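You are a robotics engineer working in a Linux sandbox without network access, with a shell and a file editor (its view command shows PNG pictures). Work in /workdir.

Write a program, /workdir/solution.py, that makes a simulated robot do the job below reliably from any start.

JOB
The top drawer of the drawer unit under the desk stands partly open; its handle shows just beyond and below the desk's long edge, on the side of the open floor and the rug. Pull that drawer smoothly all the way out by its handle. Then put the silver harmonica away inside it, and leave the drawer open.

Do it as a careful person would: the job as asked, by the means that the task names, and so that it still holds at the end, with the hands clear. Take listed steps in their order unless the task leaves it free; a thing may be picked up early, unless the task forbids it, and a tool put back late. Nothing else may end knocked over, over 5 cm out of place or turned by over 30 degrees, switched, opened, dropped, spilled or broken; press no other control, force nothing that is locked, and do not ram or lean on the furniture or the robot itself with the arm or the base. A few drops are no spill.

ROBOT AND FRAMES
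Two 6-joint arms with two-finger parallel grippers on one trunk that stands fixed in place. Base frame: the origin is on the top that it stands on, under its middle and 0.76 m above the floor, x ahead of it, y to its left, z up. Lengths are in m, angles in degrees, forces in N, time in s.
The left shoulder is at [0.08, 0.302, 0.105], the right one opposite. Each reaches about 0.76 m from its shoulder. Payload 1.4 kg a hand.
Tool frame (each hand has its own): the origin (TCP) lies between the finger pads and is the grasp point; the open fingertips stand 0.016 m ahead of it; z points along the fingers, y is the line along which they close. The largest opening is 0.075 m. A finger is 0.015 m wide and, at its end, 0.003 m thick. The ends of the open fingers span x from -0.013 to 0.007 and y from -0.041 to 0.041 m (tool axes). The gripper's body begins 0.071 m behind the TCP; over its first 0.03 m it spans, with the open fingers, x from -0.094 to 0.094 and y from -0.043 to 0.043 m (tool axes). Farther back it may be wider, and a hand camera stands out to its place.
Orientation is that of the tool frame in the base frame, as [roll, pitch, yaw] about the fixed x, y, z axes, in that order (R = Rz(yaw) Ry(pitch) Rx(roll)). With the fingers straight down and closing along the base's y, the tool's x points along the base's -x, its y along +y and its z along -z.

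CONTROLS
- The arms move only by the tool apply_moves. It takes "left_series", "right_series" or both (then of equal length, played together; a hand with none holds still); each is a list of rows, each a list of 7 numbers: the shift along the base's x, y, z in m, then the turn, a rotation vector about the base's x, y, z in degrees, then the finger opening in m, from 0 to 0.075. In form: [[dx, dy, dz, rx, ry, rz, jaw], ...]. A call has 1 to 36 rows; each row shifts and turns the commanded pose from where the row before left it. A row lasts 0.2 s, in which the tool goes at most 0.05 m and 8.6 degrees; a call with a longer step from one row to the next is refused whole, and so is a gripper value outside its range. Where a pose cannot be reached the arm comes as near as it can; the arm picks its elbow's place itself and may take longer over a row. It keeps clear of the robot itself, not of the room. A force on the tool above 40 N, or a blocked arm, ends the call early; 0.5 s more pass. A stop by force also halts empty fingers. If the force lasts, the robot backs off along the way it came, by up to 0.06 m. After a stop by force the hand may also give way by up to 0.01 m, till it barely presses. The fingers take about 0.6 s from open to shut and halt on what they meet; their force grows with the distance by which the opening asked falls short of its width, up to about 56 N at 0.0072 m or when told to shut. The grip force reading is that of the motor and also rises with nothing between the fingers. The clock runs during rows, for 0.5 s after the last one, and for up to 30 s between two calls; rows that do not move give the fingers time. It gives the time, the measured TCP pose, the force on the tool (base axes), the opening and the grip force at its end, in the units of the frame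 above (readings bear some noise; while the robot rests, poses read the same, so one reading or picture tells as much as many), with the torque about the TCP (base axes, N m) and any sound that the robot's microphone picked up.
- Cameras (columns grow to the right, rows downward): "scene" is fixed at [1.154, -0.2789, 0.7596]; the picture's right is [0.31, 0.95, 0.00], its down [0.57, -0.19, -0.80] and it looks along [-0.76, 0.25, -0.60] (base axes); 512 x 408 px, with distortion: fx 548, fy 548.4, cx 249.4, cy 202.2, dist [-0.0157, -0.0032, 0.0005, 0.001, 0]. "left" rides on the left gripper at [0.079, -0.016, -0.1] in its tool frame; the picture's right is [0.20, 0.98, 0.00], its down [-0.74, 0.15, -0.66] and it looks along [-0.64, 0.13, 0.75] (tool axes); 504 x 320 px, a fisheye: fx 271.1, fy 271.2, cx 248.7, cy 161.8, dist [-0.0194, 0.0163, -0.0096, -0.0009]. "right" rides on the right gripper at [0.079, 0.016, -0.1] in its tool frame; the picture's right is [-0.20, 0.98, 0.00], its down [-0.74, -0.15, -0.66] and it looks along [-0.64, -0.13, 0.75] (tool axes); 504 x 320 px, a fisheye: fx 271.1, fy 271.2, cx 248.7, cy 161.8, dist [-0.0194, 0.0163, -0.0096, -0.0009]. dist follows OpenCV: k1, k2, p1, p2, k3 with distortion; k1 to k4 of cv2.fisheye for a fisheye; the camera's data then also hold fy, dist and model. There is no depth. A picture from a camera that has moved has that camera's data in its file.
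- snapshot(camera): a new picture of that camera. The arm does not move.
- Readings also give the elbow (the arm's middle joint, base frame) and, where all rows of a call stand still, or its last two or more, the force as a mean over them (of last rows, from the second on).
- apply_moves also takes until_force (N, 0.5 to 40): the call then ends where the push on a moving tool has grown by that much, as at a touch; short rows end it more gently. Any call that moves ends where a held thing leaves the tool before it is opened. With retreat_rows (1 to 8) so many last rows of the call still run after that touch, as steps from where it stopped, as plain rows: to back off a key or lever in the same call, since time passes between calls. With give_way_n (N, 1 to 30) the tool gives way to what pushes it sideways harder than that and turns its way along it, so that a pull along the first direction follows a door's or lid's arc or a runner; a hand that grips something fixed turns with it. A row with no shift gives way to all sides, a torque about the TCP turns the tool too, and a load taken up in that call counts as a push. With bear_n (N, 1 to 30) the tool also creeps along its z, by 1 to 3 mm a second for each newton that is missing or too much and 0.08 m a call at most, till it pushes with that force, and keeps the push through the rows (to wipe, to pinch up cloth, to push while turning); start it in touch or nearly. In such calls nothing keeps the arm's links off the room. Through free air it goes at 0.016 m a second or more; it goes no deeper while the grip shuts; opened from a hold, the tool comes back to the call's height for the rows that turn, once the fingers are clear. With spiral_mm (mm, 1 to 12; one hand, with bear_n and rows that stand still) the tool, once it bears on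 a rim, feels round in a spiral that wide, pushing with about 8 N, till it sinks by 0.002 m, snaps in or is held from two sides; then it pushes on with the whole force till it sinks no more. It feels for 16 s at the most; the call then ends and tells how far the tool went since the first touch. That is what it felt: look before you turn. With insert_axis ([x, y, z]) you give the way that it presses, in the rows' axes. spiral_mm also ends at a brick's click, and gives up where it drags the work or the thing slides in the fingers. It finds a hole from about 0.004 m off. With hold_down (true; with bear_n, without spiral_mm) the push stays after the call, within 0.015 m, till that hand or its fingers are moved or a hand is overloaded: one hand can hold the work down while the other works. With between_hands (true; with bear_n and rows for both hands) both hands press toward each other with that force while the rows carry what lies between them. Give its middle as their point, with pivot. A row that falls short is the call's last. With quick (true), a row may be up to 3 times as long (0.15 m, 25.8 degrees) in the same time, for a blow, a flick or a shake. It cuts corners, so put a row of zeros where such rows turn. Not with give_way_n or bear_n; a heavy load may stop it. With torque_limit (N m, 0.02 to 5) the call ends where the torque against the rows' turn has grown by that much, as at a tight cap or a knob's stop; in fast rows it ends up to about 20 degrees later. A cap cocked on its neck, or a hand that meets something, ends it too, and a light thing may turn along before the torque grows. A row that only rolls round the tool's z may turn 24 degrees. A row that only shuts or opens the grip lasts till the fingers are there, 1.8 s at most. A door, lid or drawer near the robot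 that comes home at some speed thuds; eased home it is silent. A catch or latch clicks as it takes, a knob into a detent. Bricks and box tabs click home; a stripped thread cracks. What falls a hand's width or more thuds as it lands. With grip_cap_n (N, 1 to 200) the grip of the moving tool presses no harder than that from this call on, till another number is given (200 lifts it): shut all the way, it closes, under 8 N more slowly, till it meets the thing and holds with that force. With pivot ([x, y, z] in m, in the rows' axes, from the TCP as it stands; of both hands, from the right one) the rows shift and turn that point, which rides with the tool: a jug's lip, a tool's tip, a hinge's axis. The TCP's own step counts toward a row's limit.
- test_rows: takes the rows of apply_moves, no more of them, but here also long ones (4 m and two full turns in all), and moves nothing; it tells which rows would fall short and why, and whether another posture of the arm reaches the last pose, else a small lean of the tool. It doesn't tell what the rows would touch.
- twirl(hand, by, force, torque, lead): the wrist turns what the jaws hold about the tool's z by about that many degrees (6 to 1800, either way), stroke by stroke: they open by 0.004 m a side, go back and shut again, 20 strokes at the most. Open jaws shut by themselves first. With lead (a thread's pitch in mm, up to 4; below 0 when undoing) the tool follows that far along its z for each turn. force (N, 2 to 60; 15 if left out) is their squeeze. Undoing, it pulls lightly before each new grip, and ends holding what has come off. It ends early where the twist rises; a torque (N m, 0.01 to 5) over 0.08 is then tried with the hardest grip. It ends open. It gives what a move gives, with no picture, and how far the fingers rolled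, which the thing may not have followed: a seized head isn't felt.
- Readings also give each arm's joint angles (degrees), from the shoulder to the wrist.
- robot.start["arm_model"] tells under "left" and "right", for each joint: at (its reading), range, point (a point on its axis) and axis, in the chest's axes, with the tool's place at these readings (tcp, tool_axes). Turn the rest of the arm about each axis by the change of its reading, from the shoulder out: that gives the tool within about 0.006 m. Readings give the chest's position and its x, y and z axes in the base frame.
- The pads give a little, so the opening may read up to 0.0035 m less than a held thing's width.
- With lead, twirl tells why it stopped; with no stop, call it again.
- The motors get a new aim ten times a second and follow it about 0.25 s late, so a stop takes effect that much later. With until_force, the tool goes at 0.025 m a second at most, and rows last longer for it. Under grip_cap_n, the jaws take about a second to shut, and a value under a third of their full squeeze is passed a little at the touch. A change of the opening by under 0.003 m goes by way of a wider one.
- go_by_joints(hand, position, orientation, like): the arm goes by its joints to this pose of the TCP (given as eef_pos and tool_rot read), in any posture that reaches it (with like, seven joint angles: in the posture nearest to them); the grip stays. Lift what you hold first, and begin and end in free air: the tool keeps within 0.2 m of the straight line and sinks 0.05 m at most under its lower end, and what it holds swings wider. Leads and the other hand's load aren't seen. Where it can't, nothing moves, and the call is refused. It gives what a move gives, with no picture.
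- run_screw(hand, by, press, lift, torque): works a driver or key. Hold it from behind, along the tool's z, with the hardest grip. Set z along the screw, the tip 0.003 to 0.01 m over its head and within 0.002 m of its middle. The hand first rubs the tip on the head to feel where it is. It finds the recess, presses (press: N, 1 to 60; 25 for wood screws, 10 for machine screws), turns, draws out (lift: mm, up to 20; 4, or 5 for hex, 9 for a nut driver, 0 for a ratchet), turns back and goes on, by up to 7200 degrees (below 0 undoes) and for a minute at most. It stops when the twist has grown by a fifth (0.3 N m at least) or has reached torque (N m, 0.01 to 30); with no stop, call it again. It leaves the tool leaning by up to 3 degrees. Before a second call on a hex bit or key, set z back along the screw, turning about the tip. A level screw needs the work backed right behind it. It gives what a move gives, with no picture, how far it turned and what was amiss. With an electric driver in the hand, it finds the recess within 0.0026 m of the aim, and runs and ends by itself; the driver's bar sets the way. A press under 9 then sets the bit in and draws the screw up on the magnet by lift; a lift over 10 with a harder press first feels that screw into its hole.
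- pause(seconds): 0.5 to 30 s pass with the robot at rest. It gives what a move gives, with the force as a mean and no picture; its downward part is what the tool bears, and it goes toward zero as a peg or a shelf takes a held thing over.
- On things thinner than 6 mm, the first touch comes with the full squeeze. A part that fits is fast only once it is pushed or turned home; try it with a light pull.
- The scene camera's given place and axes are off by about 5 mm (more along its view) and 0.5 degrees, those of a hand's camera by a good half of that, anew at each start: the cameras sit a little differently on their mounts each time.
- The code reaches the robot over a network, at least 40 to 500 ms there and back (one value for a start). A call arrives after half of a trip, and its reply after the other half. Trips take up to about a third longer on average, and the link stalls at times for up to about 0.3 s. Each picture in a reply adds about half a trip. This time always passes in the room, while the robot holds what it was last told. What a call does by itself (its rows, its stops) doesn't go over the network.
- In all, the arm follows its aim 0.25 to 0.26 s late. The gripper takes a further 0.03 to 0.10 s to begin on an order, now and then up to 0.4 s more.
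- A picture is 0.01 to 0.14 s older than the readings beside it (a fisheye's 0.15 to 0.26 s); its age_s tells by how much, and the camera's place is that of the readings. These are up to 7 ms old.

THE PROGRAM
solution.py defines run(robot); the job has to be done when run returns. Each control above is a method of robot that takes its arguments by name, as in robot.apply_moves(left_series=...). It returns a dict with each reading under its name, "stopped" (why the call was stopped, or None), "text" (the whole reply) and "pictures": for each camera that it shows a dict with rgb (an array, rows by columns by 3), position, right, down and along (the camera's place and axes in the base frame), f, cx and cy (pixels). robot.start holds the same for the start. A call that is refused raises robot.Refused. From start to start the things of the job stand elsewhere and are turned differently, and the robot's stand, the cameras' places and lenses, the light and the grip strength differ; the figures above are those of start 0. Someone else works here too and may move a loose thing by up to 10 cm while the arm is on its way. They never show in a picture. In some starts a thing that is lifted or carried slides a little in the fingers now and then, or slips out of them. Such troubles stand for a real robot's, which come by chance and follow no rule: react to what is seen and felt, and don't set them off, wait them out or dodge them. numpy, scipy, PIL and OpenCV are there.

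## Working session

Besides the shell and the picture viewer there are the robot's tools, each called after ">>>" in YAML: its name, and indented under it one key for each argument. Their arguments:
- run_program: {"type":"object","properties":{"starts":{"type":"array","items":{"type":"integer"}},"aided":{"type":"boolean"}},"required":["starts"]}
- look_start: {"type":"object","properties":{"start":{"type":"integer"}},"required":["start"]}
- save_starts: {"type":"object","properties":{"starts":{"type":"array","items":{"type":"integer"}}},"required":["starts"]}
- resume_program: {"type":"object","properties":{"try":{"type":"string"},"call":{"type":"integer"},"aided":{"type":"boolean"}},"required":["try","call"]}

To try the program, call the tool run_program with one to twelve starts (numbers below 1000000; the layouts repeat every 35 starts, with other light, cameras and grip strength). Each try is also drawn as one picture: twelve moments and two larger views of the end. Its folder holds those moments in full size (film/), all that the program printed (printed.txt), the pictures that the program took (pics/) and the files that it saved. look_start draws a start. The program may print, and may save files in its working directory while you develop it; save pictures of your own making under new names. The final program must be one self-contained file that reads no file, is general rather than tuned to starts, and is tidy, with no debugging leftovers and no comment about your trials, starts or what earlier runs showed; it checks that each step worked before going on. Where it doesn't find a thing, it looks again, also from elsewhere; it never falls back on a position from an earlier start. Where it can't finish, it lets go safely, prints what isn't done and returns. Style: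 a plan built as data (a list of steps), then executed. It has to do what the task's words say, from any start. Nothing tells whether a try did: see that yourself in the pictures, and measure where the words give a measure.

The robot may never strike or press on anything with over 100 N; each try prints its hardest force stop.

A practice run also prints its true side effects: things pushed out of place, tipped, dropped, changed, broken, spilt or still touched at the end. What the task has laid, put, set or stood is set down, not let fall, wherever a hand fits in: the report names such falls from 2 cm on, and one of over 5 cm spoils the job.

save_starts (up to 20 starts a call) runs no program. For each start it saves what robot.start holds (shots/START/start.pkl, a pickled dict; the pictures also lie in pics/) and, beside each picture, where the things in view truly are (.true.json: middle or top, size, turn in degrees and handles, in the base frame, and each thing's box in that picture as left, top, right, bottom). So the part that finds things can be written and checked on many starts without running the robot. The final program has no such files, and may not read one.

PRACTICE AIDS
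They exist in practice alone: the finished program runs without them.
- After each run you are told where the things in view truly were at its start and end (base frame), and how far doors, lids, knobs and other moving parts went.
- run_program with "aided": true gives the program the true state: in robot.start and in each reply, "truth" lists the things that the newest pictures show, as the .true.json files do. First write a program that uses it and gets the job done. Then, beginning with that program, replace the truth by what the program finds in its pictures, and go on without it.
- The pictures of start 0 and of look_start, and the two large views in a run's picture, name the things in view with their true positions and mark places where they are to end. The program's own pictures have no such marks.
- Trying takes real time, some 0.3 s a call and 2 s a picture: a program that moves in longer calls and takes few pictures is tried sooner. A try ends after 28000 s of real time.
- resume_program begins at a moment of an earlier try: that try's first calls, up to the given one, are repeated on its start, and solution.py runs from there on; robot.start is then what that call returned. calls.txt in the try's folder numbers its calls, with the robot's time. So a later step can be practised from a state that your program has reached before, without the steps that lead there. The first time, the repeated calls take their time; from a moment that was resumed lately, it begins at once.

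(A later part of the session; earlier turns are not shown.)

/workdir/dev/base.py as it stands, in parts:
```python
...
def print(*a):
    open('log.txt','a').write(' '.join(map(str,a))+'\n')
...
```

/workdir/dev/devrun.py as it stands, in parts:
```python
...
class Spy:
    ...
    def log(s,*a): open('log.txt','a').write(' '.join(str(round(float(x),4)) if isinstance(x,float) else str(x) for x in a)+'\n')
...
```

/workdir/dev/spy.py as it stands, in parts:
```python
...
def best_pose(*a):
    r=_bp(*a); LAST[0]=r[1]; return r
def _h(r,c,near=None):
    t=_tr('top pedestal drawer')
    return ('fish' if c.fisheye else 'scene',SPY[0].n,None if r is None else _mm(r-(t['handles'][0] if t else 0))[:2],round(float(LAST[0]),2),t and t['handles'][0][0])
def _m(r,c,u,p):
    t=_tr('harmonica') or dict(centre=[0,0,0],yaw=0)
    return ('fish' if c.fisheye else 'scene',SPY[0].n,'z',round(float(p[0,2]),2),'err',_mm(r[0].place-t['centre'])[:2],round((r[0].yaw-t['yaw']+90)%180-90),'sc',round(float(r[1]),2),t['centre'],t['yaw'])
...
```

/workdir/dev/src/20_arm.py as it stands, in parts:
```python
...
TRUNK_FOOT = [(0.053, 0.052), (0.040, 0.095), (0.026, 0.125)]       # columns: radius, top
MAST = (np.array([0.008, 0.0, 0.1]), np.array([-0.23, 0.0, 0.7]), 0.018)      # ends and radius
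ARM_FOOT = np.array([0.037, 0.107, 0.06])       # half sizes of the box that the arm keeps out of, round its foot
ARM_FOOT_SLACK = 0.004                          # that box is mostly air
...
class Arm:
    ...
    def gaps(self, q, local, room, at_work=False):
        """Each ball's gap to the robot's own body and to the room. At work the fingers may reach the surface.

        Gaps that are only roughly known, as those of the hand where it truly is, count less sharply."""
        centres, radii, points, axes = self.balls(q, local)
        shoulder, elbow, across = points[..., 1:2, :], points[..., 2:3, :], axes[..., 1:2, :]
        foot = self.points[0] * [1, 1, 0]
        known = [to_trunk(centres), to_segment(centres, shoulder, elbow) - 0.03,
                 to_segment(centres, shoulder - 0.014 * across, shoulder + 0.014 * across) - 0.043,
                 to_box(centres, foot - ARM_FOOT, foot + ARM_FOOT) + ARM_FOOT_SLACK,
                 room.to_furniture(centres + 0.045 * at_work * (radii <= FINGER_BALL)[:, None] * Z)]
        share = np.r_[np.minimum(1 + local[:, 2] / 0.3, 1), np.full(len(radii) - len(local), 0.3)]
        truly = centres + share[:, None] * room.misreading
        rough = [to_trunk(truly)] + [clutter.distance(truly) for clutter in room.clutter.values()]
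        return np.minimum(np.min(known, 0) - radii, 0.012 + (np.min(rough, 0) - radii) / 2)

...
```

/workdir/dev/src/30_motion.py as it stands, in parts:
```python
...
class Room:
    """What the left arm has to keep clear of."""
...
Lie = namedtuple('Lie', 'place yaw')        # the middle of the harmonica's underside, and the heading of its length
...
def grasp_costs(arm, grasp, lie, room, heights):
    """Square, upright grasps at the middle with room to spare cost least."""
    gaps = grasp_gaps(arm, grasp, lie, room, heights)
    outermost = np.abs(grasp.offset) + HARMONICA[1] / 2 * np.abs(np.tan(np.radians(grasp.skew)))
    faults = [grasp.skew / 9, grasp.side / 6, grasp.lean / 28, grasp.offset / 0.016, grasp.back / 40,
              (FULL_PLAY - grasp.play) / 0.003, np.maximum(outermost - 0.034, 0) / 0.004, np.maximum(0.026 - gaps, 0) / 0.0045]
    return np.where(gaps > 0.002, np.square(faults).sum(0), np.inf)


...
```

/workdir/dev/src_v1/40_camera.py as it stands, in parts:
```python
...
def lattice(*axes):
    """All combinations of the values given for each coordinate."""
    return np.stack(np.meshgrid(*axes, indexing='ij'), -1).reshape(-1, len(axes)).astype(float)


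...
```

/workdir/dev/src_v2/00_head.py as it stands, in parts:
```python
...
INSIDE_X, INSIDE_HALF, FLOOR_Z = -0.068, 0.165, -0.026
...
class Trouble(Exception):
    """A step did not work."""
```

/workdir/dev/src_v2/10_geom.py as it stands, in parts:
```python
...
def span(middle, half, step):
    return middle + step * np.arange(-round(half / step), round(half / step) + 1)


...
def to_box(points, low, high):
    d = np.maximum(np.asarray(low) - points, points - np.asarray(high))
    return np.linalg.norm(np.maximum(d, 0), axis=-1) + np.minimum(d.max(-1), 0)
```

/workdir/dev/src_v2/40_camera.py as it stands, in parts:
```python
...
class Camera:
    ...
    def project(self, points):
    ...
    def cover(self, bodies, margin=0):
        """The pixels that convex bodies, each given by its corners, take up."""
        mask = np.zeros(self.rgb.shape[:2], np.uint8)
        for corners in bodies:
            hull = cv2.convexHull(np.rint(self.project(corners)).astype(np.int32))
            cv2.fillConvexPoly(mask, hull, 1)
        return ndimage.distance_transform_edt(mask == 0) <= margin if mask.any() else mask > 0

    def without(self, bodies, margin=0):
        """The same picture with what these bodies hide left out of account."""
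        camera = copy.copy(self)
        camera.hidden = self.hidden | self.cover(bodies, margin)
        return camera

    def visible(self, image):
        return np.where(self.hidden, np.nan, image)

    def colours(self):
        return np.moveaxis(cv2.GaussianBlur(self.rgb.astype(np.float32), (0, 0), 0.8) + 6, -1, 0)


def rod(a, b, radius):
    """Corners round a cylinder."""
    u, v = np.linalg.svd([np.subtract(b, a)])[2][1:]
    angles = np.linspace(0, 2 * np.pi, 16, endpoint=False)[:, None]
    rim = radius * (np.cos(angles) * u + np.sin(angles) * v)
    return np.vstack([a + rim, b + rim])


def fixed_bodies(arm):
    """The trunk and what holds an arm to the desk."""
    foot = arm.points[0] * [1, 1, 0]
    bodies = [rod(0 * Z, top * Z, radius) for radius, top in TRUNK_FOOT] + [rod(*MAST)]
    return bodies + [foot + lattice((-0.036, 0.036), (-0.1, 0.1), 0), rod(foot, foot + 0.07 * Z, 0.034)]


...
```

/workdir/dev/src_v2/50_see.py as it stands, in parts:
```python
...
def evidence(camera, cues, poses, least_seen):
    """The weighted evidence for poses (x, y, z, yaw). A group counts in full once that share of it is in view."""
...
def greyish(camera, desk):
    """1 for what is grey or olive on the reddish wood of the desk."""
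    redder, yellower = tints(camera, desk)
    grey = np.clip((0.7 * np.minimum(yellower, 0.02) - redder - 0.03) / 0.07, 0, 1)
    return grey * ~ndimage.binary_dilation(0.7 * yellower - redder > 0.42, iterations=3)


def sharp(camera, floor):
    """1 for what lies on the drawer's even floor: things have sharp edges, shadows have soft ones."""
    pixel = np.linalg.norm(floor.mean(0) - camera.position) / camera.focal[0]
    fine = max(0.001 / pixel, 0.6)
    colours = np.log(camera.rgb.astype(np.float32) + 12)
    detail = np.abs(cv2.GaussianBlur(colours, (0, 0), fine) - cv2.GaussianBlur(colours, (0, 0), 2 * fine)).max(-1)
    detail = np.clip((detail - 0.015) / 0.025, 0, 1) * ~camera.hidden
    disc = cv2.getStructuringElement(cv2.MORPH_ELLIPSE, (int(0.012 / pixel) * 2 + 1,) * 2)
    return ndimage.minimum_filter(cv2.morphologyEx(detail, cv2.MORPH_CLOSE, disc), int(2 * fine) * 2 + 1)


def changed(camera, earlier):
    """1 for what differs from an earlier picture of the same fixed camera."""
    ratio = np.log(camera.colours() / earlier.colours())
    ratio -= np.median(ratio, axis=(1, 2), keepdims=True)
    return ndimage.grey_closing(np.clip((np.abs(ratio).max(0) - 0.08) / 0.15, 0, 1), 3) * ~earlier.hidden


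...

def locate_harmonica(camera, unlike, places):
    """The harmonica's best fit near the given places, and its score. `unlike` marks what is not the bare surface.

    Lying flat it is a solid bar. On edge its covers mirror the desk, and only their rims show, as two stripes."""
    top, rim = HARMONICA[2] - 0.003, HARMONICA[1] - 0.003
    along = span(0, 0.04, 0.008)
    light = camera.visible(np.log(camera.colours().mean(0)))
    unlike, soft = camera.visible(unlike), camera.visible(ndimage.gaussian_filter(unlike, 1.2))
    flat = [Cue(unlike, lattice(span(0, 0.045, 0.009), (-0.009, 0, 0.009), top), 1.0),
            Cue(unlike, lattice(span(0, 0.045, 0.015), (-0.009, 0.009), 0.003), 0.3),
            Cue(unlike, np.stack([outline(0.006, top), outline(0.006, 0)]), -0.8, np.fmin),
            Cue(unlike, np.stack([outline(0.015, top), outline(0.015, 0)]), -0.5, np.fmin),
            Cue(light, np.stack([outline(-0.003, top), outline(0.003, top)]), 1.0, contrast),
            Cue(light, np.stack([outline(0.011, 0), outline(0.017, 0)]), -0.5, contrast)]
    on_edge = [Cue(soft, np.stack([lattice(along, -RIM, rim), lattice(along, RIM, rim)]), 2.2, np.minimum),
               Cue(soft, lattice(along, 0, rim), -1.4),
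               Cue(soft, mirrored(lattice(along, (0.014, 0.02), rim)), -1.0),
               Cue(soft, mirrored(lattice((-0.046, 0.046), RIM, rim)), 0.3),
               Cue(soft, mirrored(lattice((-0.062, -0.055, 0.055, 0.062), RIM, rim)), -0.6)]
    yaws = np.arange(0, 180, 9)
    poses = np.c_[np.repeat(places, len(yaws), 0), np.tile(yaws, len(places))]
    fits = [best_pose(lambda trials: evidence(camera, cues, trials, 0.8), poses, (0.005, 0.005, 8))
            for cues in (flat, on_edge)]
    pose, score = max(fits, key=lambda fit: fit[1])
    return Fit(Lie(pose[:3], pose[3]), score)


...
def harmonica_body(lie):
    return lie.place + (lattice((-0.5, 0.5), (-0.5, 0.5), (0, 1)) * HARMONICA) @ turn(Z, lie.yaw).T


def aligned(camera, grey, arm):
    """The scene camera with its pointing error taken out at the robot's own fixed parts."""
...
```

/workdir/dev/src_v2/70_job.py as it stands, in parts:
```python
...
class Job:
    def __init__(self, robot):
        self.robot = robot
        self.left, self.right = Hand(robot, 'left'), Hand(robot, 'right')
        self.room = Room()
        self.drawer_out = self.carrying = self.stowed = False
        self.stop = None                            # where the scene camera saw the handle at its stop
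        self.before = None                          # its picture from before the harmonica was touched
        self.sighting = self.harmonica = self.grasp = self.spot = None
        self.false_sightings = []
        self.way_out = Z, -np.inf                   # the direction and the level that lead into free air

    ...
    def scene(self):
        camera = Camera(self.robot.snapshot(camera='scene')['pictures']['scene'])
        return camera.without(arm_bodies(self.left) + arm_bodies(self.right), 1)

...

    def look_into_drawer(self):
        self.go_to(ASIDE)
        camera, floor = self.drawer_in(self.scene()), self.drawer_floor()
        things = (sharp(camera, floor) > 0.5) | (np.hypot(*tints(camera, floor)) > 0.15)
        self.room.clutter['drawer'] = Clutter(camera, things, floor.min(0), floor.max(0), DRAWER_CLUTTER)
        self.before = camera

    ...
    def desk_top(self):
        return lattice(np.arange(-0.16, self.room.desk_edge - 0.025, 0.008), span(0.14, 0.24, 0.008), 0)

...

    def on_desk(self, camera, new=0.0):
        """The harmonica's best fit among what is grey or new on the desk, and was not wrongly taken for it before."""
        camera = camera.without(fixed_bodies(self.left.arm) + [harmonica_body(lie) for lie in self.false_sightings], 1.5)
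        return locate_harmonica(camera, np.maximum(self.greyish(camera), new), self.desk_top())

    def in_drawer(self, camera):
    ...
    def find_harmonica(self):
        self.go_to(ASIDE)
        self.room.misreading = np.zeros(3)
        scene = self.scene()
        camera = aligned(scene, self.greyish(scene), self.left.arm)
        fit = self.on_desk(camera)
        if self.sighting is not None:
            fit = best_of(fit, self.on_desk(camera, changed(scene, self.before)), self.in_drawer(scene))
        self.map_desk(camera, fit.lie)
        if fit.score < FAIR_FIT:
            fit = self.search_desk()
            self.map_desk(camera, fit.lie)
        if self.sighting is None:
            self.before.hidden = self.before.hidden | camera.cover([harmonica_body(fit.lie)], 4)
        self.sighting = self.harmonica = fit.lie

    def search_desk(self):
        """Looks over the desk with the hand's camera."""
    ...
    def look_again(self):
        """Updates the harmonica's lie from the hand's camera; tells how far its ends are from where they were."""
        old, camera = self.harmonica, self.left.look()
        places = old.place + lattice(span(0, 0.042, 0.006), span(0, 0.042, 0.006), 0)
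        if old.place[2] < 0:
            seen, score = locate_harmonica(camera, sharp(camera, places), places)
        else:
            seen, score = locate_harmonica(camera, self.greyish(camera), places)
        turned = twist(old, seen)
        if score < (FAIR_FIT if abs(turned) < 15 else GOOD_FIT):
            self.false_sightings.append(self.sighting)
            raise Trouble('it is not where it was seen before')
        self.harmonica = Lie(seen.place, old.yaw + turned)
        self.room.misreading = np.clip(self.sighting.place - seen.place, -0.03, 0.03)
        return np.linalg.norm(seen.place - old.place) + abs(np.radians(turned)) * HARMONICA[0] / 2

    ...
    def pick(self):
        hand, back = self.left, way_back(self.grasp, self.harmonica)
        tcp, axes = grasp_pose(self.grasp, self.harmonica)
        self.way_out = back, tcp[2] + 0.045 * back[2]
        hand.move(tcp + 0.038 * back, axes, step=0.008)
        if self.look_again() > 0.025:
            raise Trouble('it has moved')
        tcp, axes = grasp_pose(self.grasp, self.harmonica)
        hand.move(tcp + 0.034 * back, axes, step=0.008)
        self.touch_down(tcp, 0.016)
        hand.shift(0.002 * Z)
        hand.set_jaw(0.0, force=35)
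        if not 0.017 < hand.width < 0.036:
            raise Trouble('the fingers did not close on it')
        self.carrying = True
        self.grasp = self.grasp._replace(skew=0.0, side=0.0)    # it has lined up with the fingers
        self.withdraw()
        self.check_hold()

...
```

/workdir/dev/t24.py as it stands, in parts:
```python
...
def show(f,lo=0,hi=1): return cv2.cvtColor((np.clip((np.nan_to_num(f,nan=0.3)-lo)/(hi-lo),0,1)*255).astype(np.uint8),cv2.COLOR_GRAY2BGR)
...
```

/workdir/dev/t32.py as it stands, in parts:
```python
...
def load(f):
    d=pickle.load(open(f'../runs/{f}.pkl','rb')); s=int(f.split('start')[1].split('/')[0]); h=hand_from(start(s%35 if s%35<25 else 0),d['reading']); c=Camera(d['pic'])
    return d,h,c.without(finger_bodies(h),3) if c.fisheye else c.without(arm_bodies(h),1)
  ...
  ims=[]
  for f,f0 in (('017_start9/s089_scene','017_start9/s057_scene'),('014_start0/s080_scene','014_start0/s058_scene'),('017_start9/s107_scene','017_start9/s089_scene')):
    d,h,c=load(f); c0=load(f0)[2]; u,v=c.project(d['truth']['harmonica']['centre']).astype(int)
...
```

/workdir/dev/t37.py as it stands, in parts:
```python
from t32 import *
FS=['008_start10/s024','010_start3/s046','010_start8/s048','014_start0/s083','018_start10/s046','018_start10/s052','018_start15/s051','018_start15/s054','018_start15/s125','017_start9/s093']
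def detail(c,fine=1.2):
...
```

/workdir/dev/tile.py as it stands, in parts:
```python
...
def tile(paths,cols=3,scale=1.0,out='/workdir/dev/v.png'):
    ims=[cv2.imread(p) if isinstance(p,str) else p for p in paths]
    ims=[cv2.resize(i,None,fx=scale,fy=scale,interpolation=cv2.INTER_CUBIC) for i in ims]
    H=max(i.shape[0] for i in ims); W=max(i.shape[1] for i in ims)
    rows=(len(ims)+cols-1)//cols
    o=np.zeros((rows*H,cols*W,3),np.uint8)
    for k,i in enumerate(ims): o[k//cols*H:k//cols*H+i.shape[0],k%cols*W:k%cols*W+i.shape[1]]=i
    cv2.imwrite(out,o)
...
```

```bash
cd /workdir; python3 - <<'E'
def sub(p,*pairs):
    s=open(p).read()
    for a,b in zip(pairs[::2],pairs[1::2]):
        assert s.count(a)==1,(s.count(a),a)
        s=s.replace(a,b)
    open(p,'w').write(s)
open('dev/sub.py','w').write('''def sub(p,*pairs):
    p='/workdir/dev/'+p; s=open(p).read()
    for a,b in zip(pairs[::2],pairs[1::2]):
        assert s.count(a)==1,(s.count(a),a)
        s=s.replace(a,b)
    open(p,'w').write(s)
''')
sub('dev/src/20_arm.py',
"""                 to_box(centres, foot - ARM_FOOT, foot + ARM_FOOT) + ARM_FOOT_SLACK,
""","",
"""        return np.minimum(np.min(known, 0) - radii, 0.012 + (np.min(rough, 0) - radii) / 2)""",
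"""        air = to_box(centres, foot - ARM_FOOT, foot + ARM_FOOT) + ARM_FOOT_SLACK
        return np.min([np.min(known, 0) - radii, 0.012 + (np.min(rough, 0) - radii) / 2, 1.5 * (air - radii)], 0)""")
sub('dev/src/30_motion.py',"grasp.lean / 28,","np.maximum(grasp.lean / 26, -grasp.lean / 20),")
sub('dev/src/40_camera.py',
'''def fixed_bodies(arm):
    """The trunk and what holds an arm to the desk."""
    foot = arm.points[0] * [1, 1, 0]
    bodies = [rod(0 * Z, top * Z, radius) for radius, top in TRUNK_FOOT] + [rod(*MAST)]
    return bodies + [foot + lattice((-0.036, 0.036), (-0.1, 0.1), 0), rod(foot, foot + 0.07 * Z, 0.034)]
''','''def upright_bodies(arm):
    """The trunk and an arm's column."""
    foot = arm.points[0] * [1, 1, 0]
    return [rod(0 * Z, top * Z, radius) for radius, top in TRUNK_FOOT] + [rod(*MAST), rod(foot, foot + 0.07 * Z, 0.034)]


def foot_plate(arm):
    """The thin grey plate under an arm's column; things may lie on it."""
    return arm.points[0] * [1, 1, 0] + lattice((-0.036, 0.036), (-0.1, 0.1), 0)


def fixed_bodies(arm):
    return upright_bodies(arm) + [foot_plate(arm)]
''')
sub('dev/src/50_see.py',
'''def locate_harmonica(camera, unlike, places):
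    """The harmonica's best fit near the given places, and its score. `unlike` marks what is not the bare surface.
''','''def locate_harmonica(camera, unlike, places, doubts=()):
    """The harmonica's best fit near the given places, and its score. `unlike` marks what is not the bare surface,
    and each doubt is a place that counts a little less.
''',
'''    fits = [best_pose(lambda trials: evidence(camera, cues, trials, 0.8), poses, (0.005, 0.005, 8))
            for cues in (flat, on_edge)]
''','''
    def doubt(trials):
        return sum(0.2 * np.exp(-(np.linalg.norm(trials[:, :3] - place, axis=1) / 0.05) ** 4) for place in doubts)
    fits = [best_pose(lambda trials: evidence(camera, cues, trials, 0.8) - doubt(trials), poses, (0.005, 0.005, 8))
            for cues in (flat, on_edge)]
''')
sub('dev/src/70_job.py',
'''    def on_desk(self, camera, new=0.0):
        """The harmonica's best fit among what is grey or new on the desk, and was not wrongly taken for it before."""
        camera = camera.without(fixed_bodies(self.left.arm) + [harmonica_body(lie) for lie in self.false_sightings], 1.5)
        return locate_harmonica(camera, np.maximum(self.greyish(camera), new), self.desk_top())
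''','''    def on_desk(self, camera, new=np.nan):
        """The harmonica's best fit among what is grey or new on the desk."""
        camera = camera.without(upright_bodies(self.left.arm), 1.5)
        grey = camera.without([foot_plate(self.left.arm)], 1.5).visible(self.greyish(camera))
        return locate_harmonica(camera, np.fmax(grey, new), self.desk_top(), self.doubts)
''',
"        self.false_sightings = []\n        self.way_out","        self.doubts = []                            # where it seemed to lie but could not be picked up\n        self.way_out",
"            self.false_sightings = []\n            raise Trouble('no camera","            self.doubts = []\n            raise Trouble('no camera",
"            self.false_sightings.append(self.sighting)\n            raise Trouble('it is not where","            raise Trouble('it is not where",
"                self.false_sightings.append(self.sighting)\n","",
"        self.sighting = self.harmonica = fit.lie\n","        self.sighting = self.harmonica = fit.lie\n        self.doubts.append(fit.lie.place)\n",
"        self.carrying = True\n","        self.carrying, self.doubts = True, []\n",
)
sub('dev/spy.py',"def _m(r,c,u,p):","def _m(r,c,u,p,*a):")
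E
cd dev; cat > t40.py <<'E'
from t32 import *
class J(Job):
    def __init__(s,h): s.left=h; s.room=Room(); s.room.desk_edge=0.178; s.doubts=[]
d0,h,c0=load('018_start15/s038_scene'); d,h,c=load('018_start15/s048_scene'); j=J(h)
c0.hidden=c0.hidden|c0.cover([harmonica_body(Lie(np.array([0.07,0.162,0]),36))],4)
ca=aligned(c,j.greyish(c),h.arm); print(j.on_desk(ca,changed(c,c0)), j.on_desk(ca))
E
python3 t40.py; cd ..; sh dev/mk.sh devrun.py spy.py
```

```text
Fit(lie=Lie(place=array([0.098 , 0.2265, 0.    ]), yaw=np.float64(21.599999999999998)), score=np.float64(1.160960563677558)) Fit(lie=Lie(place=array([0.096, 0.233, 0.   ]), yaw=np.float64(34.800000000000004)), score=np.float64(0.66099214429133))
```

```bash
cd /workdir/dev; cat >> t40.py <<'E'
u,v=c.project([0.07,0.21,0]).astype(int); ims=[]
r=np.log(c.colours()/c0.colours()); 
for im in (gam(c0.rgb,0.7),gam(c.rgb,0.7),show(changed(c,c0)),show(np.abs(r).max(0),0,0.4)):
    im=im.copy(); ims.append(cv2.resize(im[v-30:v+30,u-50:u+50],None,fx=5,fy=5,interpolation=cv2.INTER_CUBIC))
tile(ims,2)
print(ca.centre-c.centre)
E
python3 t40.py
```

```text
Fit(lie=Lie(place=array([0.098 , 0.2265, 0.    ]), yaw=np.float64(21.599999999999998)), score=np.float64(1.160960563677558)) Fit(lie=Lie(place=array([0.096, 0.233, 0.   ]), yaw=np.float64(34.800000000000004)), score=np.float64(0.66099214429133))
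[2. 0.]
```

View /workdir/dev/v.png

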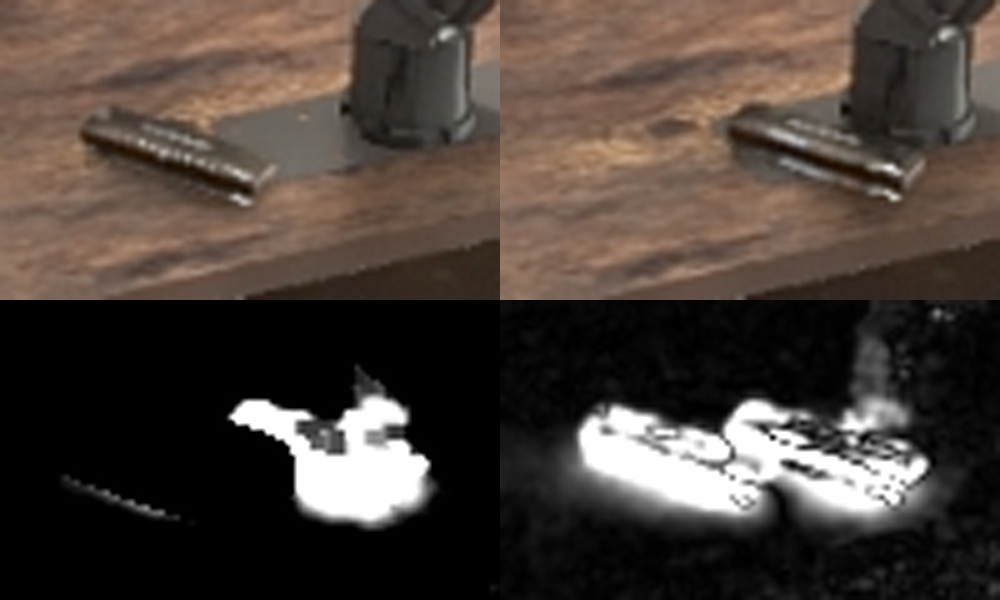

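```bash
cd /workdir/dev; cat > t41.py <<'E'
from t32 import *
class J(Job):
    def __init__(s,h): s.left=h; s.room=Room(); s.room.desk_edge=0.178; s.doubts=[]
def changed2(camera, earlier):
    ratio = np.log((camera.rgb + 16.0) / (earlier.rgb + 16.0))
    detail = np.abs(cv2.GaussianBlur(ratio, (0, 0), 0.7) - cv2.GaussianBlur(ratio, (0, 0), 1.6)).max(-1)
    detail=np.clip((detail - 0.03) / 0.04, 0, 1)
    return earlier.visible(ndimage.minimum_filter(ndimage.grey_closing(detail, 5),2))
ims=[]
for f,f0 in (('018_start15/s048','018_start15/s038'),('017_start9/s089','017_start9/s057'),('014_start0/s080','014_start0/s058'),('017_start9/s107','017_start9/s089'),('018_start0/'+sorted(glob.glob('../runs/018_start0/s*scene.pkl'))[-1][-14:-10],'018_start0/s035'),('018_start8/'+sorted(glob.glob('../runs/018_start8/s*scene.pkl'))[-2][-14:-10],'018_start8/'+sorted(glob.glob('../runs/018_start8/s*scene.pkl'))[2][-14:-10])):
    try: d,h,c=load(f+'_scene'); d0,_,c0=load(f0+'_scene')
    except Exception as e: print(e); continue
    H=d['truth']['harmonica']; H0=d0['truth']['harmonica']; j=J(h)
    c0.hidden=c0.hidden|c0.cover([harmonica_body(Lie(np.array(H0['centre'])*[1,1,0],H0['yaw']))],3)
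    ca=aligned(c,j.greyish(c),h.arm); u,v=c.project(H['centre']).astype(int); row=[gam(c.rgb,0.7)]
    for ch in (changed,changed2):
        m=ch(c,c0); row.append(show(m))
        if H['centre'][2]>0: lie,sc=j.on_desk(ca,m)
        else: lie,sc=locate_harmonica(c,m,lattice(span(0.29,0.15,0.008),span(0.22,0.15,0.008),-0.27))
        print(f,ch.__name__,np.round(1000*(lie.place-H['centre']))[:2],round((lie.yaw-H['yaw']+90)%180-90),round(sc,2))
    ims+=[cv2.resize(im[v-25:v+25,u-45:u+45],None,fx=3,fy=3,interpolation=cv2.INTER_CUBIC) for im in row]
tile(ims,3)
E
python3 t41.py
```

```text
018_start15/s048 changed [ 14. -16.] -32 1.04
018_start15/s048 changed2 [ 4. -9.] -2 1.39
017_start9/s089 changed [ 38. -19.] 52 1.14
017_start9/s089 changed2 [ 37. -18.] 53 1.05
014_start0/s080 changed [ 28. -12.] -10 1.26
014_start0/s080 changed2 [2. 1.] 1 1.29
017_start9/s107 changed [ 37. -21.] 48 0.88
017_start9/s107 changed2 [ 37. -21.] 48 0.85
[Errno 2] No such file or directory: '../runs/018_start0/s035_scene.pkl'
018_start8/s066 changed [12. -6.] 2 1.38
018_start8/s066 changed2 [ 9. -4.] -5 1.56
```

View /workdir/dev/v.png

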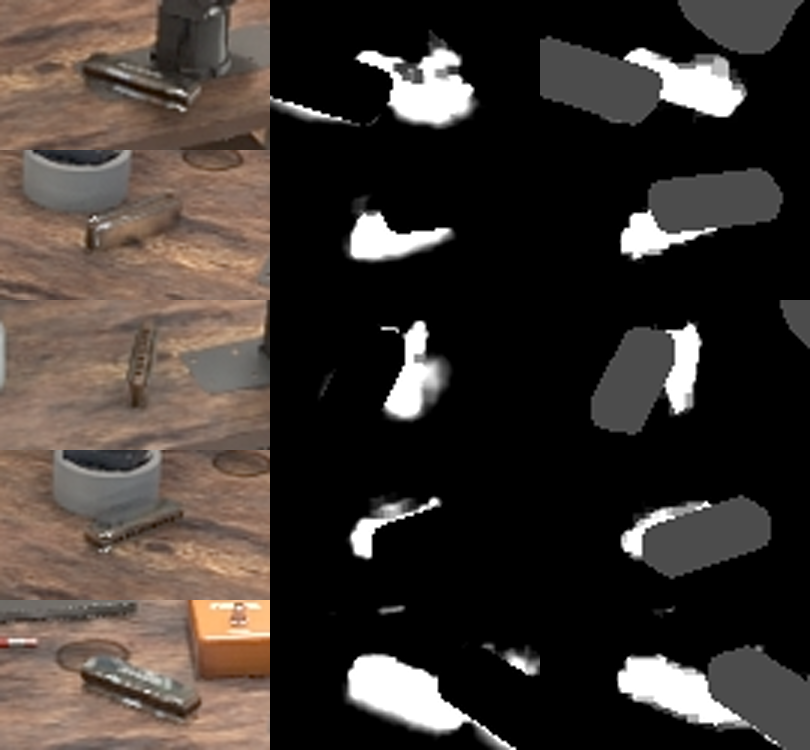

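```bash
cd /workdir/dev; python3 - <<'E'
s=open('t41.py').read()
s=s.replace("for ch in (changed,changed2):","for ch in (changed3,changed4,changed5):").replace("ims=[]\n","""def changed3(c,e,k=0.4):
    f=copy.copy(e); f.hidden=e.hidden&False
    return changed2(c,f)*np.where(e.hidden,k,1)
def changed4(c,e): return changed3(c,e,0.55)
def changed5(c,e): return changed3(c,e,0.7)
ims=[]
""").replace("tile(ims,3)","").replace("ca=aligned(c,j.greyish(c),h.arm);","ca=aligned(c,j.greyish(c),h.arm);")
open('t42.py','w').write(s)
E
python3 t42.py
```

```text
018_start15/s048 changed3 [ 7. -4.] 1 1.33
018_start15/s048 changed4 [ 7. -6.] 2 1.33
018_start15/s048 changed5 [ 7. -6.] 3 1.34
017_start9/s089 changed3 [ 37. -18.] 53 1.01
017_start9/s089 changed4 [ 37. -18.] 53 1.0
017_start9/s089 changed5 [7. 1.] 3 0.99
014_start0/s080 changed3 [2. 1.] 1 1.17
014_start0/s080 changed4 [2. 1.] 1 1.13
014_start0/s080 changed5 [2. 1.] 1 1.1
017_start9/s107 changed3 [ 37. -21.] 48 0.82
017_start9/s107 changed4 [20.  8.] -13 0.86
017_start9/s107 changed5 [21.  9.] -13 0.92
[Errno 2] No such file or directory: '../runs/018_start0/s035_scene.pkl'
018_start8/s066 changed3 [ 9. -4.] -5 1.48
018_start8/s066 changed4 [ 9. -4.] -5 1.46
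018_start8/s066 changed5 [ 9. -4.] -5 1.44
```

```bash
cd /workdir/dev; python3 - <<'E'
from sub import sub
sub('src/50_see.py','''    """1 for what differs from an earlier picture of the same fixed camera."""
    ratio = np.log(camera.colours() / earlier.colours())
    ratio -= np.median(ratio, axis=(1, 2), keepdims=True)
    return ndimage.grey_closing(np.clip((np.abs(ratio).max(0) - 0.08) / 0.15, 0, 1), 3) * ~earlier.hidden
''','''    """1 for what differs from an earlier picture of the same fixed camera, soft shadows apart."""
    detail = np.clip((fine_detail(np.log((camera.rgb + 16.0) / (earlier.rgb + 16.0)), 0.75) - 0.03) / 0.04, 0, 1)
    return earlier.visible(ndimage.minimum_filter(ndimage.grey_closing(detail, 5), 2))
''','''    colours = np.log(camera.rgb.astype(np.float32) + 12)
    detail = np.abs(cv2.GaussianBlur(colours, (0, 0), fine) - cv2.GaussianBlur(colours, (0, 0), 2 * fine)).max(-1)
    detail = np.clip((detail - 0.015) / 0.025, 0, 1) * ~camera.hidden
''','''    detail = np.clip((fine_detail(np.log(camera.rgb + np.float32(12)), fine) - 0.015) / 0.025, 0, 1) * ~camera.hidden
''','''def sharp(camera, floor):''','''def fine_detail(colours, size):
    return np.abs(cv2.GaussianBlur(colours, (0, 0), size) - cv2.GaussianBlur(colours, (0, 0), 2 * size)).max(-1)


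def sharp(camera, floor):''')
E
cat > t43.py <<'E'
from t32 import *
for r in ('018_start0','018_start8','018_start10'):
    fs=[f[8:-4] for f in sorted(glob.glob(f'../runs/{r}/s*scene.pkl'))]; D=[load(f) for f in fs]
    c0=[x for x in D if x[0]['tag']=='look_into_drawer'][0][2]; d,h,c=D[-1]; H=d['truth']['harmonica']; T=np.array(d['truth']['top pedestal drawer']['handles'][0])
    fl=T+lattice(span(-0.29, 0.208, 0.008), span(0, 0.152, 0.008), FLOOR_Z)
    lie,sc=locate_harmonica(c,changed(c,c0),fl); print(np.round(1000*(lie.place-H['centre']))[:2],round((lie.yaw-H['yaw']+90)%180-90),round(sc,2), round(locate_harmonica(D[-2][2],changed(D[-2][2],c0),fl)[1],2))
E
python3 t43.py; cd ..; sh dev/mk.sh devrun.py spy.py
```

```text
[-11.  13.] 2 1.65 1.68
[2. 3.] 2 1.52 0.51
[-20.  -2.] 1 1.9 0.45
```

>>> run_program:
  starts: [15,5,6,7,24,17]
  aided: true

```text
start 15: the program ran to its end; ended at 145 s after 75 calls; force stops 0; side effects: none; picture: runs/021_start15/film.png
truly, at the start (base frame, m): top pedestal drawer middle [0.087, 0.22, -0.257], slid to 0.21 (shut 0.0, open 0.455); harmonica middle [0.065, 0.166, 0.011], turned -144.0 degrees; top pedestal drawer inside top [0.027, 0.22, -0.27], turned 90.0 degrees; forward arrow key middle [0.435, -0.614, 0.009], slid to -0.0 (shut 0.0, open 0.002); down arrow key middle [0.453, -0.613, 0.009], slid to -0.0 (shut 0.0, open 0.002); back arrow key middle [0.471, -0.611, 0.009], slid to -0.0 (shut 0.0, open 0.002); menu key middle [0.49, -0.61, 0.009], slid to -0.0 (shut 0.0, open 0.002); second alt key middle [0.51, -0.608, 0.009], slid to -0.0 (shut 0.0, open 0.002); second shift key middle [0.443, -0.632, 0.01], slid to -0.0 (shut 0.0, open 0.002); up arrow key middle [0.468, -0.63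, 0.01], slid to -0.0 (shut 0.0, open 0.002); slash key middle [0.487, -0.628, 0.01], slid to -0.0 (shut 0.0, open 0.002); full stop key middle [0.505, -0.627, 0.01], slid to -0.0 (shut 0.0, open 0.002); comma key middle [0.523, -0.626, 0.01], slid to -0.0 (shut 0.0, open 0.002); space key middle [0.57, -0.604, 0.009], slid to -0.0 (shut 0.0, open 0.002); computer mouse middle [0.303, -0.643, 0.023], turned -172.0 degrees; enter key middle [0.449, -0.65, 0.012], slid to -0.0 (shut 0.0, open 0.002)
truly, at the end (base frame, m): top pedestal drawer middle [0.332, 0.22, -0.257], slid to 0.455 (shut 0.0, open 0.455); harmonica middle [0.244, 0.12, -0.259], turned -102.0 degrees; top pedestal drawer inside top [0.272, 0.22, -0.27], turned 90.0 degrees; forward arrow key middle [0.435, -0.614, 0.009], slid to -0.0 (shut 0.0, open 0.002); down arrow key middle [0.453, -0.613, 0.009], slid to -0.0 (shut 0.0, open 0.002); back arrow key middle [0.471, -0.611, 0.009], slid to -0.0 (shut 0.0, open 0.002); menu key middle [0.49, -0.61, 0.009], slid to -0.0 (shut 0.0, open 0.002); second alt key middle [0.51, -0.608, 0.009], slid to -0.0 (shut 0.0, open 0.002); second shift key middle [0.443, -0.632, 0.01], slid to -0.0 (shut 0.0, open 0.002); up arrow key middle [0.468, -0.63, 0.01], slid to -0.0 (shut 0.0, open 0.002); slash key middle [0.487, -0.628, 0.01], slid to -0.0 (shut 0.0, open 0.002); full stop key middle [0.505, -0.627, 0.01], slid to -0.0 (shut 0.0, open 0.002); comma key middle [0.523, -0.626, 0.01], slid to -0.0 (shut 0.0, open 0.002); space key middle [0.57, -0.604, 0.009], slid to -0.0 (shut 0.0, open 0.002); computer mouse middle [0.303, -0.643, 0.023], turned -172.0 degrees; enter key middle [0.449, -0.65, 0.012], slid to -0.0 (shut 0.0, open 0.002)
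truly, parts that move: top pedestal drawer slides from 0 (shut) to 455 (open) mm: 210 at the start, 210 to 455 on the way, 455 at the end; forward arrow key slides from 0 (shut) to 2 (open) mm: -0 at the start, -0 to -0 on the way, -0 at the end; down arrow key slides from 0 (shut) to 2 (open) mm: -0 at the start, -0 to -0 on the way, -0 at the end; back arrow key slides from 0 (shut) to 2 (open) mm: -0 at the start, -0 to -0 on the way, -0 at the end; menu key slides from 0 (shut) to 2 (open) mm: -0 at the start, -0 to -0 on the way, -0 at the end; second alt key slides from 0 (shut) to 2 (open) mm: -0 at the start, -0 to -0 on the way, -0 at the end; second shift key slides from 0 (shut) to 2 (open) mm: -0 at the start, -0 to -0 on the way, -0 at the end; up arrow key slides from 0 (shut) to 2 (open) mm: -0 at the start, -0 to -0 on the way, -0 at the end
Done: the drawer is all the way out and the harmonica lies in it.

start 5: the program ran to its end; ended at 142 s after 66 calls; force stops 0; side effects: none; picture: runs/021_start5/film.png
truly, at the start (base frame, m): top pedestal drawer middle [0.087, 0.22, -0.257], slid to 0.21 (shut 0.0, open 0.455); harmonica middle [0.019, 0.136, 0.011], turned -124.0 degrees; top pedestal drawer inside top [0.027, 0.22, -0.27], turned 90.0 degrees; forward arrow key middle [0.435, -0.614, 0.009], slid to -0.0 (shut 0.0, open 0.002); down arrow key middle [0.453, -0.613, 0.009], slid to -0.0 (shut 0.0, open 0.002); back arrow key middle [0.471, -0.611, 0.009], slid to -0.0 (shut 0.0, open 0.002); menu key middle [0.49, -0.61, 0.009], slid to -0.0 (shut 0.0, open 0.002); second alt key middle [0.51, -0.608, 0.009], slid to -0.0 (shut 0.0, open 0.002); second shift key middle [0.443, -0.632, 0.01], slid to -0.0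 (shut 0.0, open 0.002); up arrow key middle [0.468, -0.63, 0.01], slid to -0.0 (shut 0.0, open 0.002); slash key middle [0.487, -0.628, 0.01], slid to -0.0 (shut 0.0, open 0.002); full stop key middle [0.505, -0.627, 0.01], slid to -0.0 (shut 0.0, open 0.002); comma key middle [0.523, -0.626, 0.01], slid to -0.0 (shut 0.0, open 0.002); space key middle [0.57, -0.604, 0.009], slid to -0.0 (shut 0.0, open 0.002); computer mouse middle [0.303, -0.643, 0.023], turned -172.0 degrees; enter key middle [0.449, -0.65, 0.012], slid to -0.0 (shut 0.0, open 0.002)
truly, at the end (base frame, m): top pedestal drawer middle [0.332, 0.22, -0.257], slid to 0.455 (shut 0.0, open 0.455); harmonica middle [0.304, 0.288, -0.259], turned 59.0 degrees; top pedestal drawer inside top [0.272, 0.22, -0.27], turned 90.0 degrees; forward arrow key middle [0.435, -0.614, 0.009], slid to -0.0 (shut 0.0, open 0.002); down arrow key middle [0.453, -0.613, 0.009], slid to -0.0 (shut 0.0, open 0.002); back arrow key middle [0.471, -0.611, 0.009], slid to -0.0 (shut 0.0, open 0.002); menu key middle [0.49, -0.61, 0.009], slid to -0.0 (shut 0.0, open 0.002); second alt key middle [0.51, -0.608, 0.009], slid to -0.0 (shut 0.0, open 0.002); second shift key middle [0.443, -0.632, 0.01], slid to -0.0 (shut 0.0, open 0.002); up arrow key middle [0.468, -0.63, 0.01], slid to -0.0 (shut 0.0, open 0.002); slash key middle [0.487, -0.628, 0.01], slid to -0.0 (shut 0.0, open 0.002); full stop key middle [0.505, -0.627, 0.01], slid to -0.0 (shut 0.0, open 0.002); comma key middle [0.523, -0.626, 0.01], slid to -0.0 (shut 0.0, open 0.002); space key middle [0.57, -0.604, 0.009], slid to -0.0 (shut 0.0, open 0.002); computer mouse middle [0.303, -0.643, 0.023], turned -172.0 degrees; enter key middle [0.449, -0.65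, 0.012], slid to -0.0 (shut 0.0, open 0.002)
truly, parts that move: top pedestal drawer slides from 0 (shut) to 455 (open) mm: 210 at the start, 209.9 to 455 on the way, 455 at the end; forward arrow key slides from 0 (shut) to 2 (open) mm: -0 at the start, -0 to -0 on the way, -0 at the end; down arrow key slides from 0 (shut) to 2 (open) mm: -0 at the start, -0 to -0 on the way, -0 at the end; back arrow key slides from 0 (shut) to 2 (open) mm: -0 at the start, -0 to -0 on the way, -0 at the end; menu key slides from 0 (shut) to 2 (open) mm: -0 at the start, -0 to -0 on the way, -0 at the end; second alt key slides from 0 (shut) to 2 (open) mm: -0 at the start, -0 to -0 on the way, -0 at the end; second shift key slides from 0 (shut) to 2 (open) mm: -0 at the start, -0 to -0 on the way, -0 at the end; up arrow key slides from 0 (shut) to 2 (open) mm: -0 at the start, -0 to -0 on the way, -0 at the end
Done: the drawer is all the way out and the harmonica lies in it.

start 6: the program ran to its end; ended at 132 s after 67 calls; force stops 0; side effects: none; picture: runs/021_start6/film.png
truly, at the start (base frame, m): top pedestal drawer middle [0.087, 0.22, -0.257], slid to 0.21 (shut 0.0, open 0.455); harmonica middle [0.028, 0.134, 0.011], turned 70.0 degrees; top pedestal drawer inside top [0.027, 0.22, -0.27], turned 90.0 degrees; forward arrow key middle [0.435, -0.614, 0.009], slid to -0.0 (shut 0.0, open 0.002); down arrow key middle [0.453, -0.613, 0.009], slid to -0.0 (shut 0.0, open 0.002); back arrow key middle [0.471, -0.611, 0.009], slid to -0.0 (shut 0.0, open 0.002); menu key middle [0.49, -0.61, 0.009], slid to -0.0 (shut 0.0, open 0.002); second alt key middle [0.51, -0.608, 0.009], slid to -0.0 (shut 0.0, open 0.002); second shift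 key middle [0.443, -0.632, 0.01], slid to -0.0 (shut 0.0, open 0.002); up arrow key middle [0.468, -0.63, 0.01], slid to -0.0 (shut 0.0, open 0.002); slash key middle [0.487, -0.628, 0.01], slid to -0.0 (shut 0.0, open 0.002); full stop key middle [0.505, -0.627, 0.01], slid to -0.0 (shut 0.0, open 0.002); comma key middle [0.523, -0.626, 0.01], slid to -0.0 (shut 0.0, open 0.002); space key middle [0.57, -0.604, 0.009], slid to -0.0 (shut 0.0, open 0.002); computer mouse middle [0.303, -0.643, 0.023], turned -172.0 degrees; enter key middle [0.449, -0.65, 0.012], slid to -0.0 (shut 0.0, open 0.002)
truly, at the end (base frame, m): top pedestal drawer middle [0.332, 0.22, -0.257], slid to 0.455 (shut 0.0, open 0.455); harmonica middle [0.321, 0.279, -0.259], turned -127.0 degrees; top pedestal drawer inside top [0.272, 0.22, -0.27], turned 90.0 degrees; forward arrow key middle [0.435, -0.614, 0.009], slid to -0.0 (shut 0.0, open 0.002); down arrow key middle [0.453, -0.613, 0.009], slid to -0.0 (shut 0.0, open 0.002); back arrow key middle [0.471, -0.611, 0.009], slid to -0.0 (shut 0.0, open 0.002); menu key middle [0.49, -0.61, 0.009], slid to -0.0 (shut 0.0, open 0.002); second alt key middle [0.51, -0.608, 0.009], slid to -0.0 (shut 0.0, open 0.002); second shift key middle [0.443, -0.632, 0.01], slid to -0.0 (shut 0.0, open 0.002); up arrow key middle [0.468, -0.63, 0.01], slid to -0.0 (shut 0.0, open 0.002); slash key middle [0.487, -0.628, 0.01], slid to -0.0 (shut 0.0, open 0.002); full stop key middle [0.505, -0.627, 0.01], slid to -0.0 (shut 0.0, open 0.002); comma key middle [0.523, -0.626, 0.01], slid to -0.0 (shut 0.0, open 0.002); space key middle [0.57, -0.604, 0.009], slid to -0.0 (shut 0.0, open 0.002); enter key middle [0.449, -0.65, 0.012], slid to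 -0.0 (shut 0.0, open 0.002); computer mouse middle [0.303, -0.643, 0.023], turned -172.0 degrees
truly, parts that move: top pedestal drawer slides from 0 (shut) to 455 (open) mm: 210 at the start, 210 to 455 on the way, 455 at the end; forward arrow key slides from 0 (shut) to 2 (open) mm: -0 at the start, -0 to -0 on the way, -0 at the end; down arrow key slides from 0 (shut) to 2 (open) mm: -0 at the start, -0 to -0 on the way, -0 at the end; back arrow key slides from 0 (shut) to 2 (open) mm: -0 at the start, -0 to -0 on the way, -0 at the end; menu key slides from 0 (shut) to 2 (open) mm: -0 at the start, -0 to -0 on the way, -0 at the end; second alt key slides from 0 (shut) to 2 (open) mm: -0 at the start, -0 to -0 on the way, -0 at the end; second shift key slides from 0 (shut) to 2 (open) mm: -0 at the start, -0 to -0 on the way, -0 at the end; up arrow key slides from 0 (shut) to 2 (open) mm: -0 at the start, -0 to -0 on the way, -0 at the end
Done: the drawer is all the way out and the harmonica lies in it.

start 7: the program ran to its end; ended at 157 s after 84 calls; force stops 0; side effects: none; picture: runs/021_start7/film.png
truly, at the start (base frame, m): top pedestal drawer middle [0.137, 0.22, -0.257], slid to 0.21 (shut 0.0, open 0.455); harmonica middle [0.058, 0.114, 0.011], turned -84.0 degrees; top pedestal drawer inside top [0.077, 0.22, -0.27], turned 90.0 degrees; forward arrow key middle [0.485, -0.614, 0.009], slid to -0.0 (shut 0.0, open 0.002); down arrow key middle [0.503, -0.613, 0.009], slid to -0.0 (shut 0.0, open 0.002); back arrow key middle [0.521, -0.611, 0.009], slid to -0.0 (shut 0.0, open 0.002); menu key middle [0.54, -0.61, 0.009], slid to -0.0 (shut 0.0, open 0.002); computer mouse middle [0.353, -0.643, 0.023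], turned -172.0 degrees; second shift key middle [0.493, -0.632, 0.01], slid to -0.0 (shut 0.0, open 0.002); second alt key middle [0.56, -0.608, 0.009], slid to -0.0 (shut 0.0, open 0.002); up arrow key middle [0.518, -0.63, 0.01], slid to -0.0 (shut 0.0, open 0.002); slash key middle [0.537, -0.628, 0.01], slid to -0.0 (shut 0.0, open 0.002); mouse button middle [0.365, -0.666, 0.034], slid to -0.0 (shut 0.0, open 0.001); full stop key middle [0.555, -0.627, 0.01], slid to -0.0 (shut 0.0, open 0.002); enter key middle [0.499, -0.65, 0.012], slid to -0.0 (shut 0.0, open 0.002); comma key middle [0.573, -0.626, 0.01], slid to -0.0 (shut 0.0, open 0.002)
truly, at the end (base frame, m): top pedestal drawer middle [0.382, 0.22, -0.257], slid to 0.455 (shut 0.0, open 0.455); harmonica middle [0.347, 0.313, -0.259], turned -43.0 degrees; top pedestal drawer inside top [0.322, 0.22, -0.27], turned 90.0 degrees; forward arrow key middle [0.485, -0.614, 0.009], slid to -0.0 (shut 0.0, open 0.002); down arrow key middle [0.503, -0.613, 0.009], slid to -0.0 (shut 0.0, open 0.002); back arrow key middle [0.521, -0.611, 0.009], slid to -0.0 (shut 0.0, open 0.002); menu key middle [0.54, -0.61, 0.009], slid to -0.0 (shut 0.0, open 0.002); computer mouse middle [0.353, -0.643, 0.023], turned -172.0 degrees; second shift key middle [0.493, -0.632, 0.01], slid to -0.0 (shut 0.0, open 0.002); second alt key middle [0.56, -0.608, 0.009], slid to -0.0 (shut 0.0, open 0.002); up arrow key middle [0.518, -0.63, 0.01], slid to -0.0 (shut 0.0, open 0.002); slash key middle [0.537, -0.628, 0.01], slid to -0.0 (shut 0.0, open 0.002); mouse button middle [0.365, -0.666, 0.034], slid to -0.0 (shut 0.0, open 0.001); full stop key middle [0.555, -0.627, 0.01], slid to -0.0 (shut 0.0, open 0.002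); enter key middle [0.499, -0.65, 0.012], slid to -0.0 (shut 0.0, open 0.002); comma key middle [0.573, -0.626, 0.01], slid to -0.0 (shut 0.0, open 0.002)
truly, parts that move: top pedestal drawer slides from 0 (shut) to 455 (open) mm: 210 at the start, 210 to 455 on the way, 455 at the end; forward arrow key slides from 0 (shut) to 2 (open) mm: -0 at the start, -0 to -0 on the way, -0 at the end; down arrow key slides from 0 (shut) to 2 (open) mm: -0 at the start, -0 to -0 on the way, -0 at the end; back arrow key slides from 0 (shut) to 2 (open) mm: -0 at the start, -0 to -0 on the way, -0 at the end; menu key slides from 0 (shut) to 2 (open) mm: -0 at the start, -0 to -0 on the way, -0 at the end; second shift key slides from 0 (shut) to 2 (open) mm: -0 at the start, -0 to -0 on the way, -0 at the end; second alt key slides from 0 (shut) to 2 (open) mm: -0 at the start, -0 to -0 on the way, -0 at the end; up arrow key slides from 0 (shut) to 2 (open) mm: -0 at the start, -0 to -0 on the way, -0 at the end
Could not carry the harmonica into the drawer: the left arm was stopped (stopped in row 14 (left hand): the held thing left the tool; the commanded pose is now the measured one).
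Done: the drawer is all the way out and the harmonica lies in it.

start 24: the program ran to its end; ended at 372 s after 188 calls; force stops 0; side effects: none; picture: runs/021_start24/film.png
truly, at the start (base frame, m): top pedestal drawer middle [0.087, 0.12, -0.257], slid to 0.21 (shut 0.0, open 0.455); harmonica middle [0.098, 0.178, 0.011], turned -146.0 degrees; top pedestal drawer inside top [0.027, 0.12, -0.27], turned 90.0 degrees; forward arrow key middle [0.435, -0.714, 0.009], slid to -0.0 (shut 0.0, open 0.002); down arrow key middle [0.453, -0.713, 0.009], slid to -0.0 (shut 0.0, open 0.002); back arrow key middle [0.471, -0.711, 0.009], slid to -0.0 (shut 0.0, open 0.002); menu key middle [0.49, -0.71, 0.009], slid to -0.0 (shut 0.0, open 0.002); second alt key middle [0.51, -0.708, 0.009], slid to -0.0 (shut 0.0, open 0.002)
truly, at the end (base frame, m): top pedestal drawer middle [0.332, 0.12, -0.257], slid to 0.455 (shut 0.0, open 0.455); harmonica middle [0.253, 0.206, -0.259], turned 164.0 degrees; top pedestal drawer inside top [0.272, 0.12, -0.27], turned 90.0 degrees; forward arrow key middle [0.435, -0.714, 0.009], slid to -0.0 (shut 0.0, open 0.002); down arrow key middle [0.453, -0.713, 0.009], slid to -0.0 (shut 0.0, open 0.002); back arrow key middle [0.471, -0.711, 0.009], slid to -0.0 (shut 0.0, open 0.002); menu key middle [0.49, -0.71, 0.009], slid to -0.0 (shut 0.0, open 0.002); second alt key middle [0.51, -0.708, 0.009], slid to -0.0 (shut 0.0, open 0.002); wireless headphones middle [-0.215, 0.57, 0.037], turned 100.0 degrees
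truly, parts that move: top pedestal drawer slides from 0 (shut) to 455 (open) mm: 210 at the start, 210 to 455 on the way, 455 at the end; forward arrow key slides from 0 (shut) to 2 (open) mm: -0 at the start, -0 to -0 on the way, -0 at the end; down arrow key slides from 0 (shut) to 2 (open) mm: -0 at the start, -0 to -0 on the way, -0 at the end; back arrow key slides from 0 (shut) to 2 (open) mm: -0 at the start, -0 to -0 on the way, -0 at the end; menu key slides from 0 (shut) to 2 (open) mm: -0 at the start, -0 to -0 on the way, -0 at the end; second alt key slides from 0 (shut) to 2 (open) mm: -0 at the start, -0 to -0 on the way, -0 at the end; drive gain knob turns from 0 (shut) to 270 (open) degrees: 135 at the start, 135 to 135 on the way, 135 at the end; echo time knob turns from 0 (shut) to 270 (open) degrees: 135 at the start, 135 to 135 on the way, 135 at the end
Could not pick the harmonica up: the fingers did not close on it.
Could not carry the harmonica into the drawer: the left arm was stopped (stopped in row 1 (left hand): the held thing left the tool; the commanded pose is now the measured one).
Could not pick the harmonica up: it slipped out of the fingers.
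Could not pick the harmonica up: the fingers did not close on it.
Done: the drawer is all the way out and the harmonica lies in it.

start 17: the program ran to its end; ended at 136 s after 65 calls; force stops 1, the hardest at 40 N; side effects: none; picture: runs/021_start17/film.png
truly, at the start (base frame, m): top pedestal drawer middle [0.087, 0.12, -0.257], slid to 0.21 (shut 0.0, open 0.455); harmonica middle [-0.025, 0.211, 0.011], turned 151.0 degrees; top pedestal drawer inside top [0.027, 0.12, -0.27], turned 90.0 degrees; sticky notes middle [0.192, 0.02, -0.265], turned 96.0 degrees; memory stick middle [0.178, 0.207, -0.266], turned 145.0 degrees; coiled cable middle [0.059, 0.067, -0.263], turned 92.0 degrees
truly, at the end (base frame, m): top pedestal drawer middle [0.332, 0.12, -0.257], slid to 0.455 (shut 0.0, open 0.455); harmonica middle [0.312, 0.212, -0.259], turned -76.0 degrees; top pedestal drawer inside top [0.272, 0.12, -0.27], turned 90.0 degrees; echo pedal footswitch middle [-0.144, 0.335, 0.046], slid to -0.0 (shut 0.0, open 0.002)
truly, parts that move: top pedestal drawer slides from 0 (shut) to 455 (open) mm: 210 at the start, 210 to 455 on the way, 455 at the end; echo pedal footswitch slides from 0 (shut) to 2 (open) mm: -0 at the start, -0 to -0 on the way, -0 at the end; drive pedal footswitch slides from 0 (shut) to 2 (open) mm: -0 at the start, -0 to -0 on the way, -0 at the end; drive gain knob turns from 0 (shut) to 270 (open) degrees: 135 at the start, 135 to 135 on the way, 135 at the end; drive tone knob turns from 0 (shut) to 270 (open) degrees: 135 at the start, 135 to 135 on the way, 135 at the end; echo time knob turns from 0 (shut) to 270 (open) degrees: 135 at the start, 135 to 135 on the way, 135 at the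 end; echo mix knob turns from 0 (shut) to 270 (open) degrees: 135 at the start, 135 to 135 on the way, 135 at the end
Done: the drawer is all the way out and the harmonica lies in it.
```

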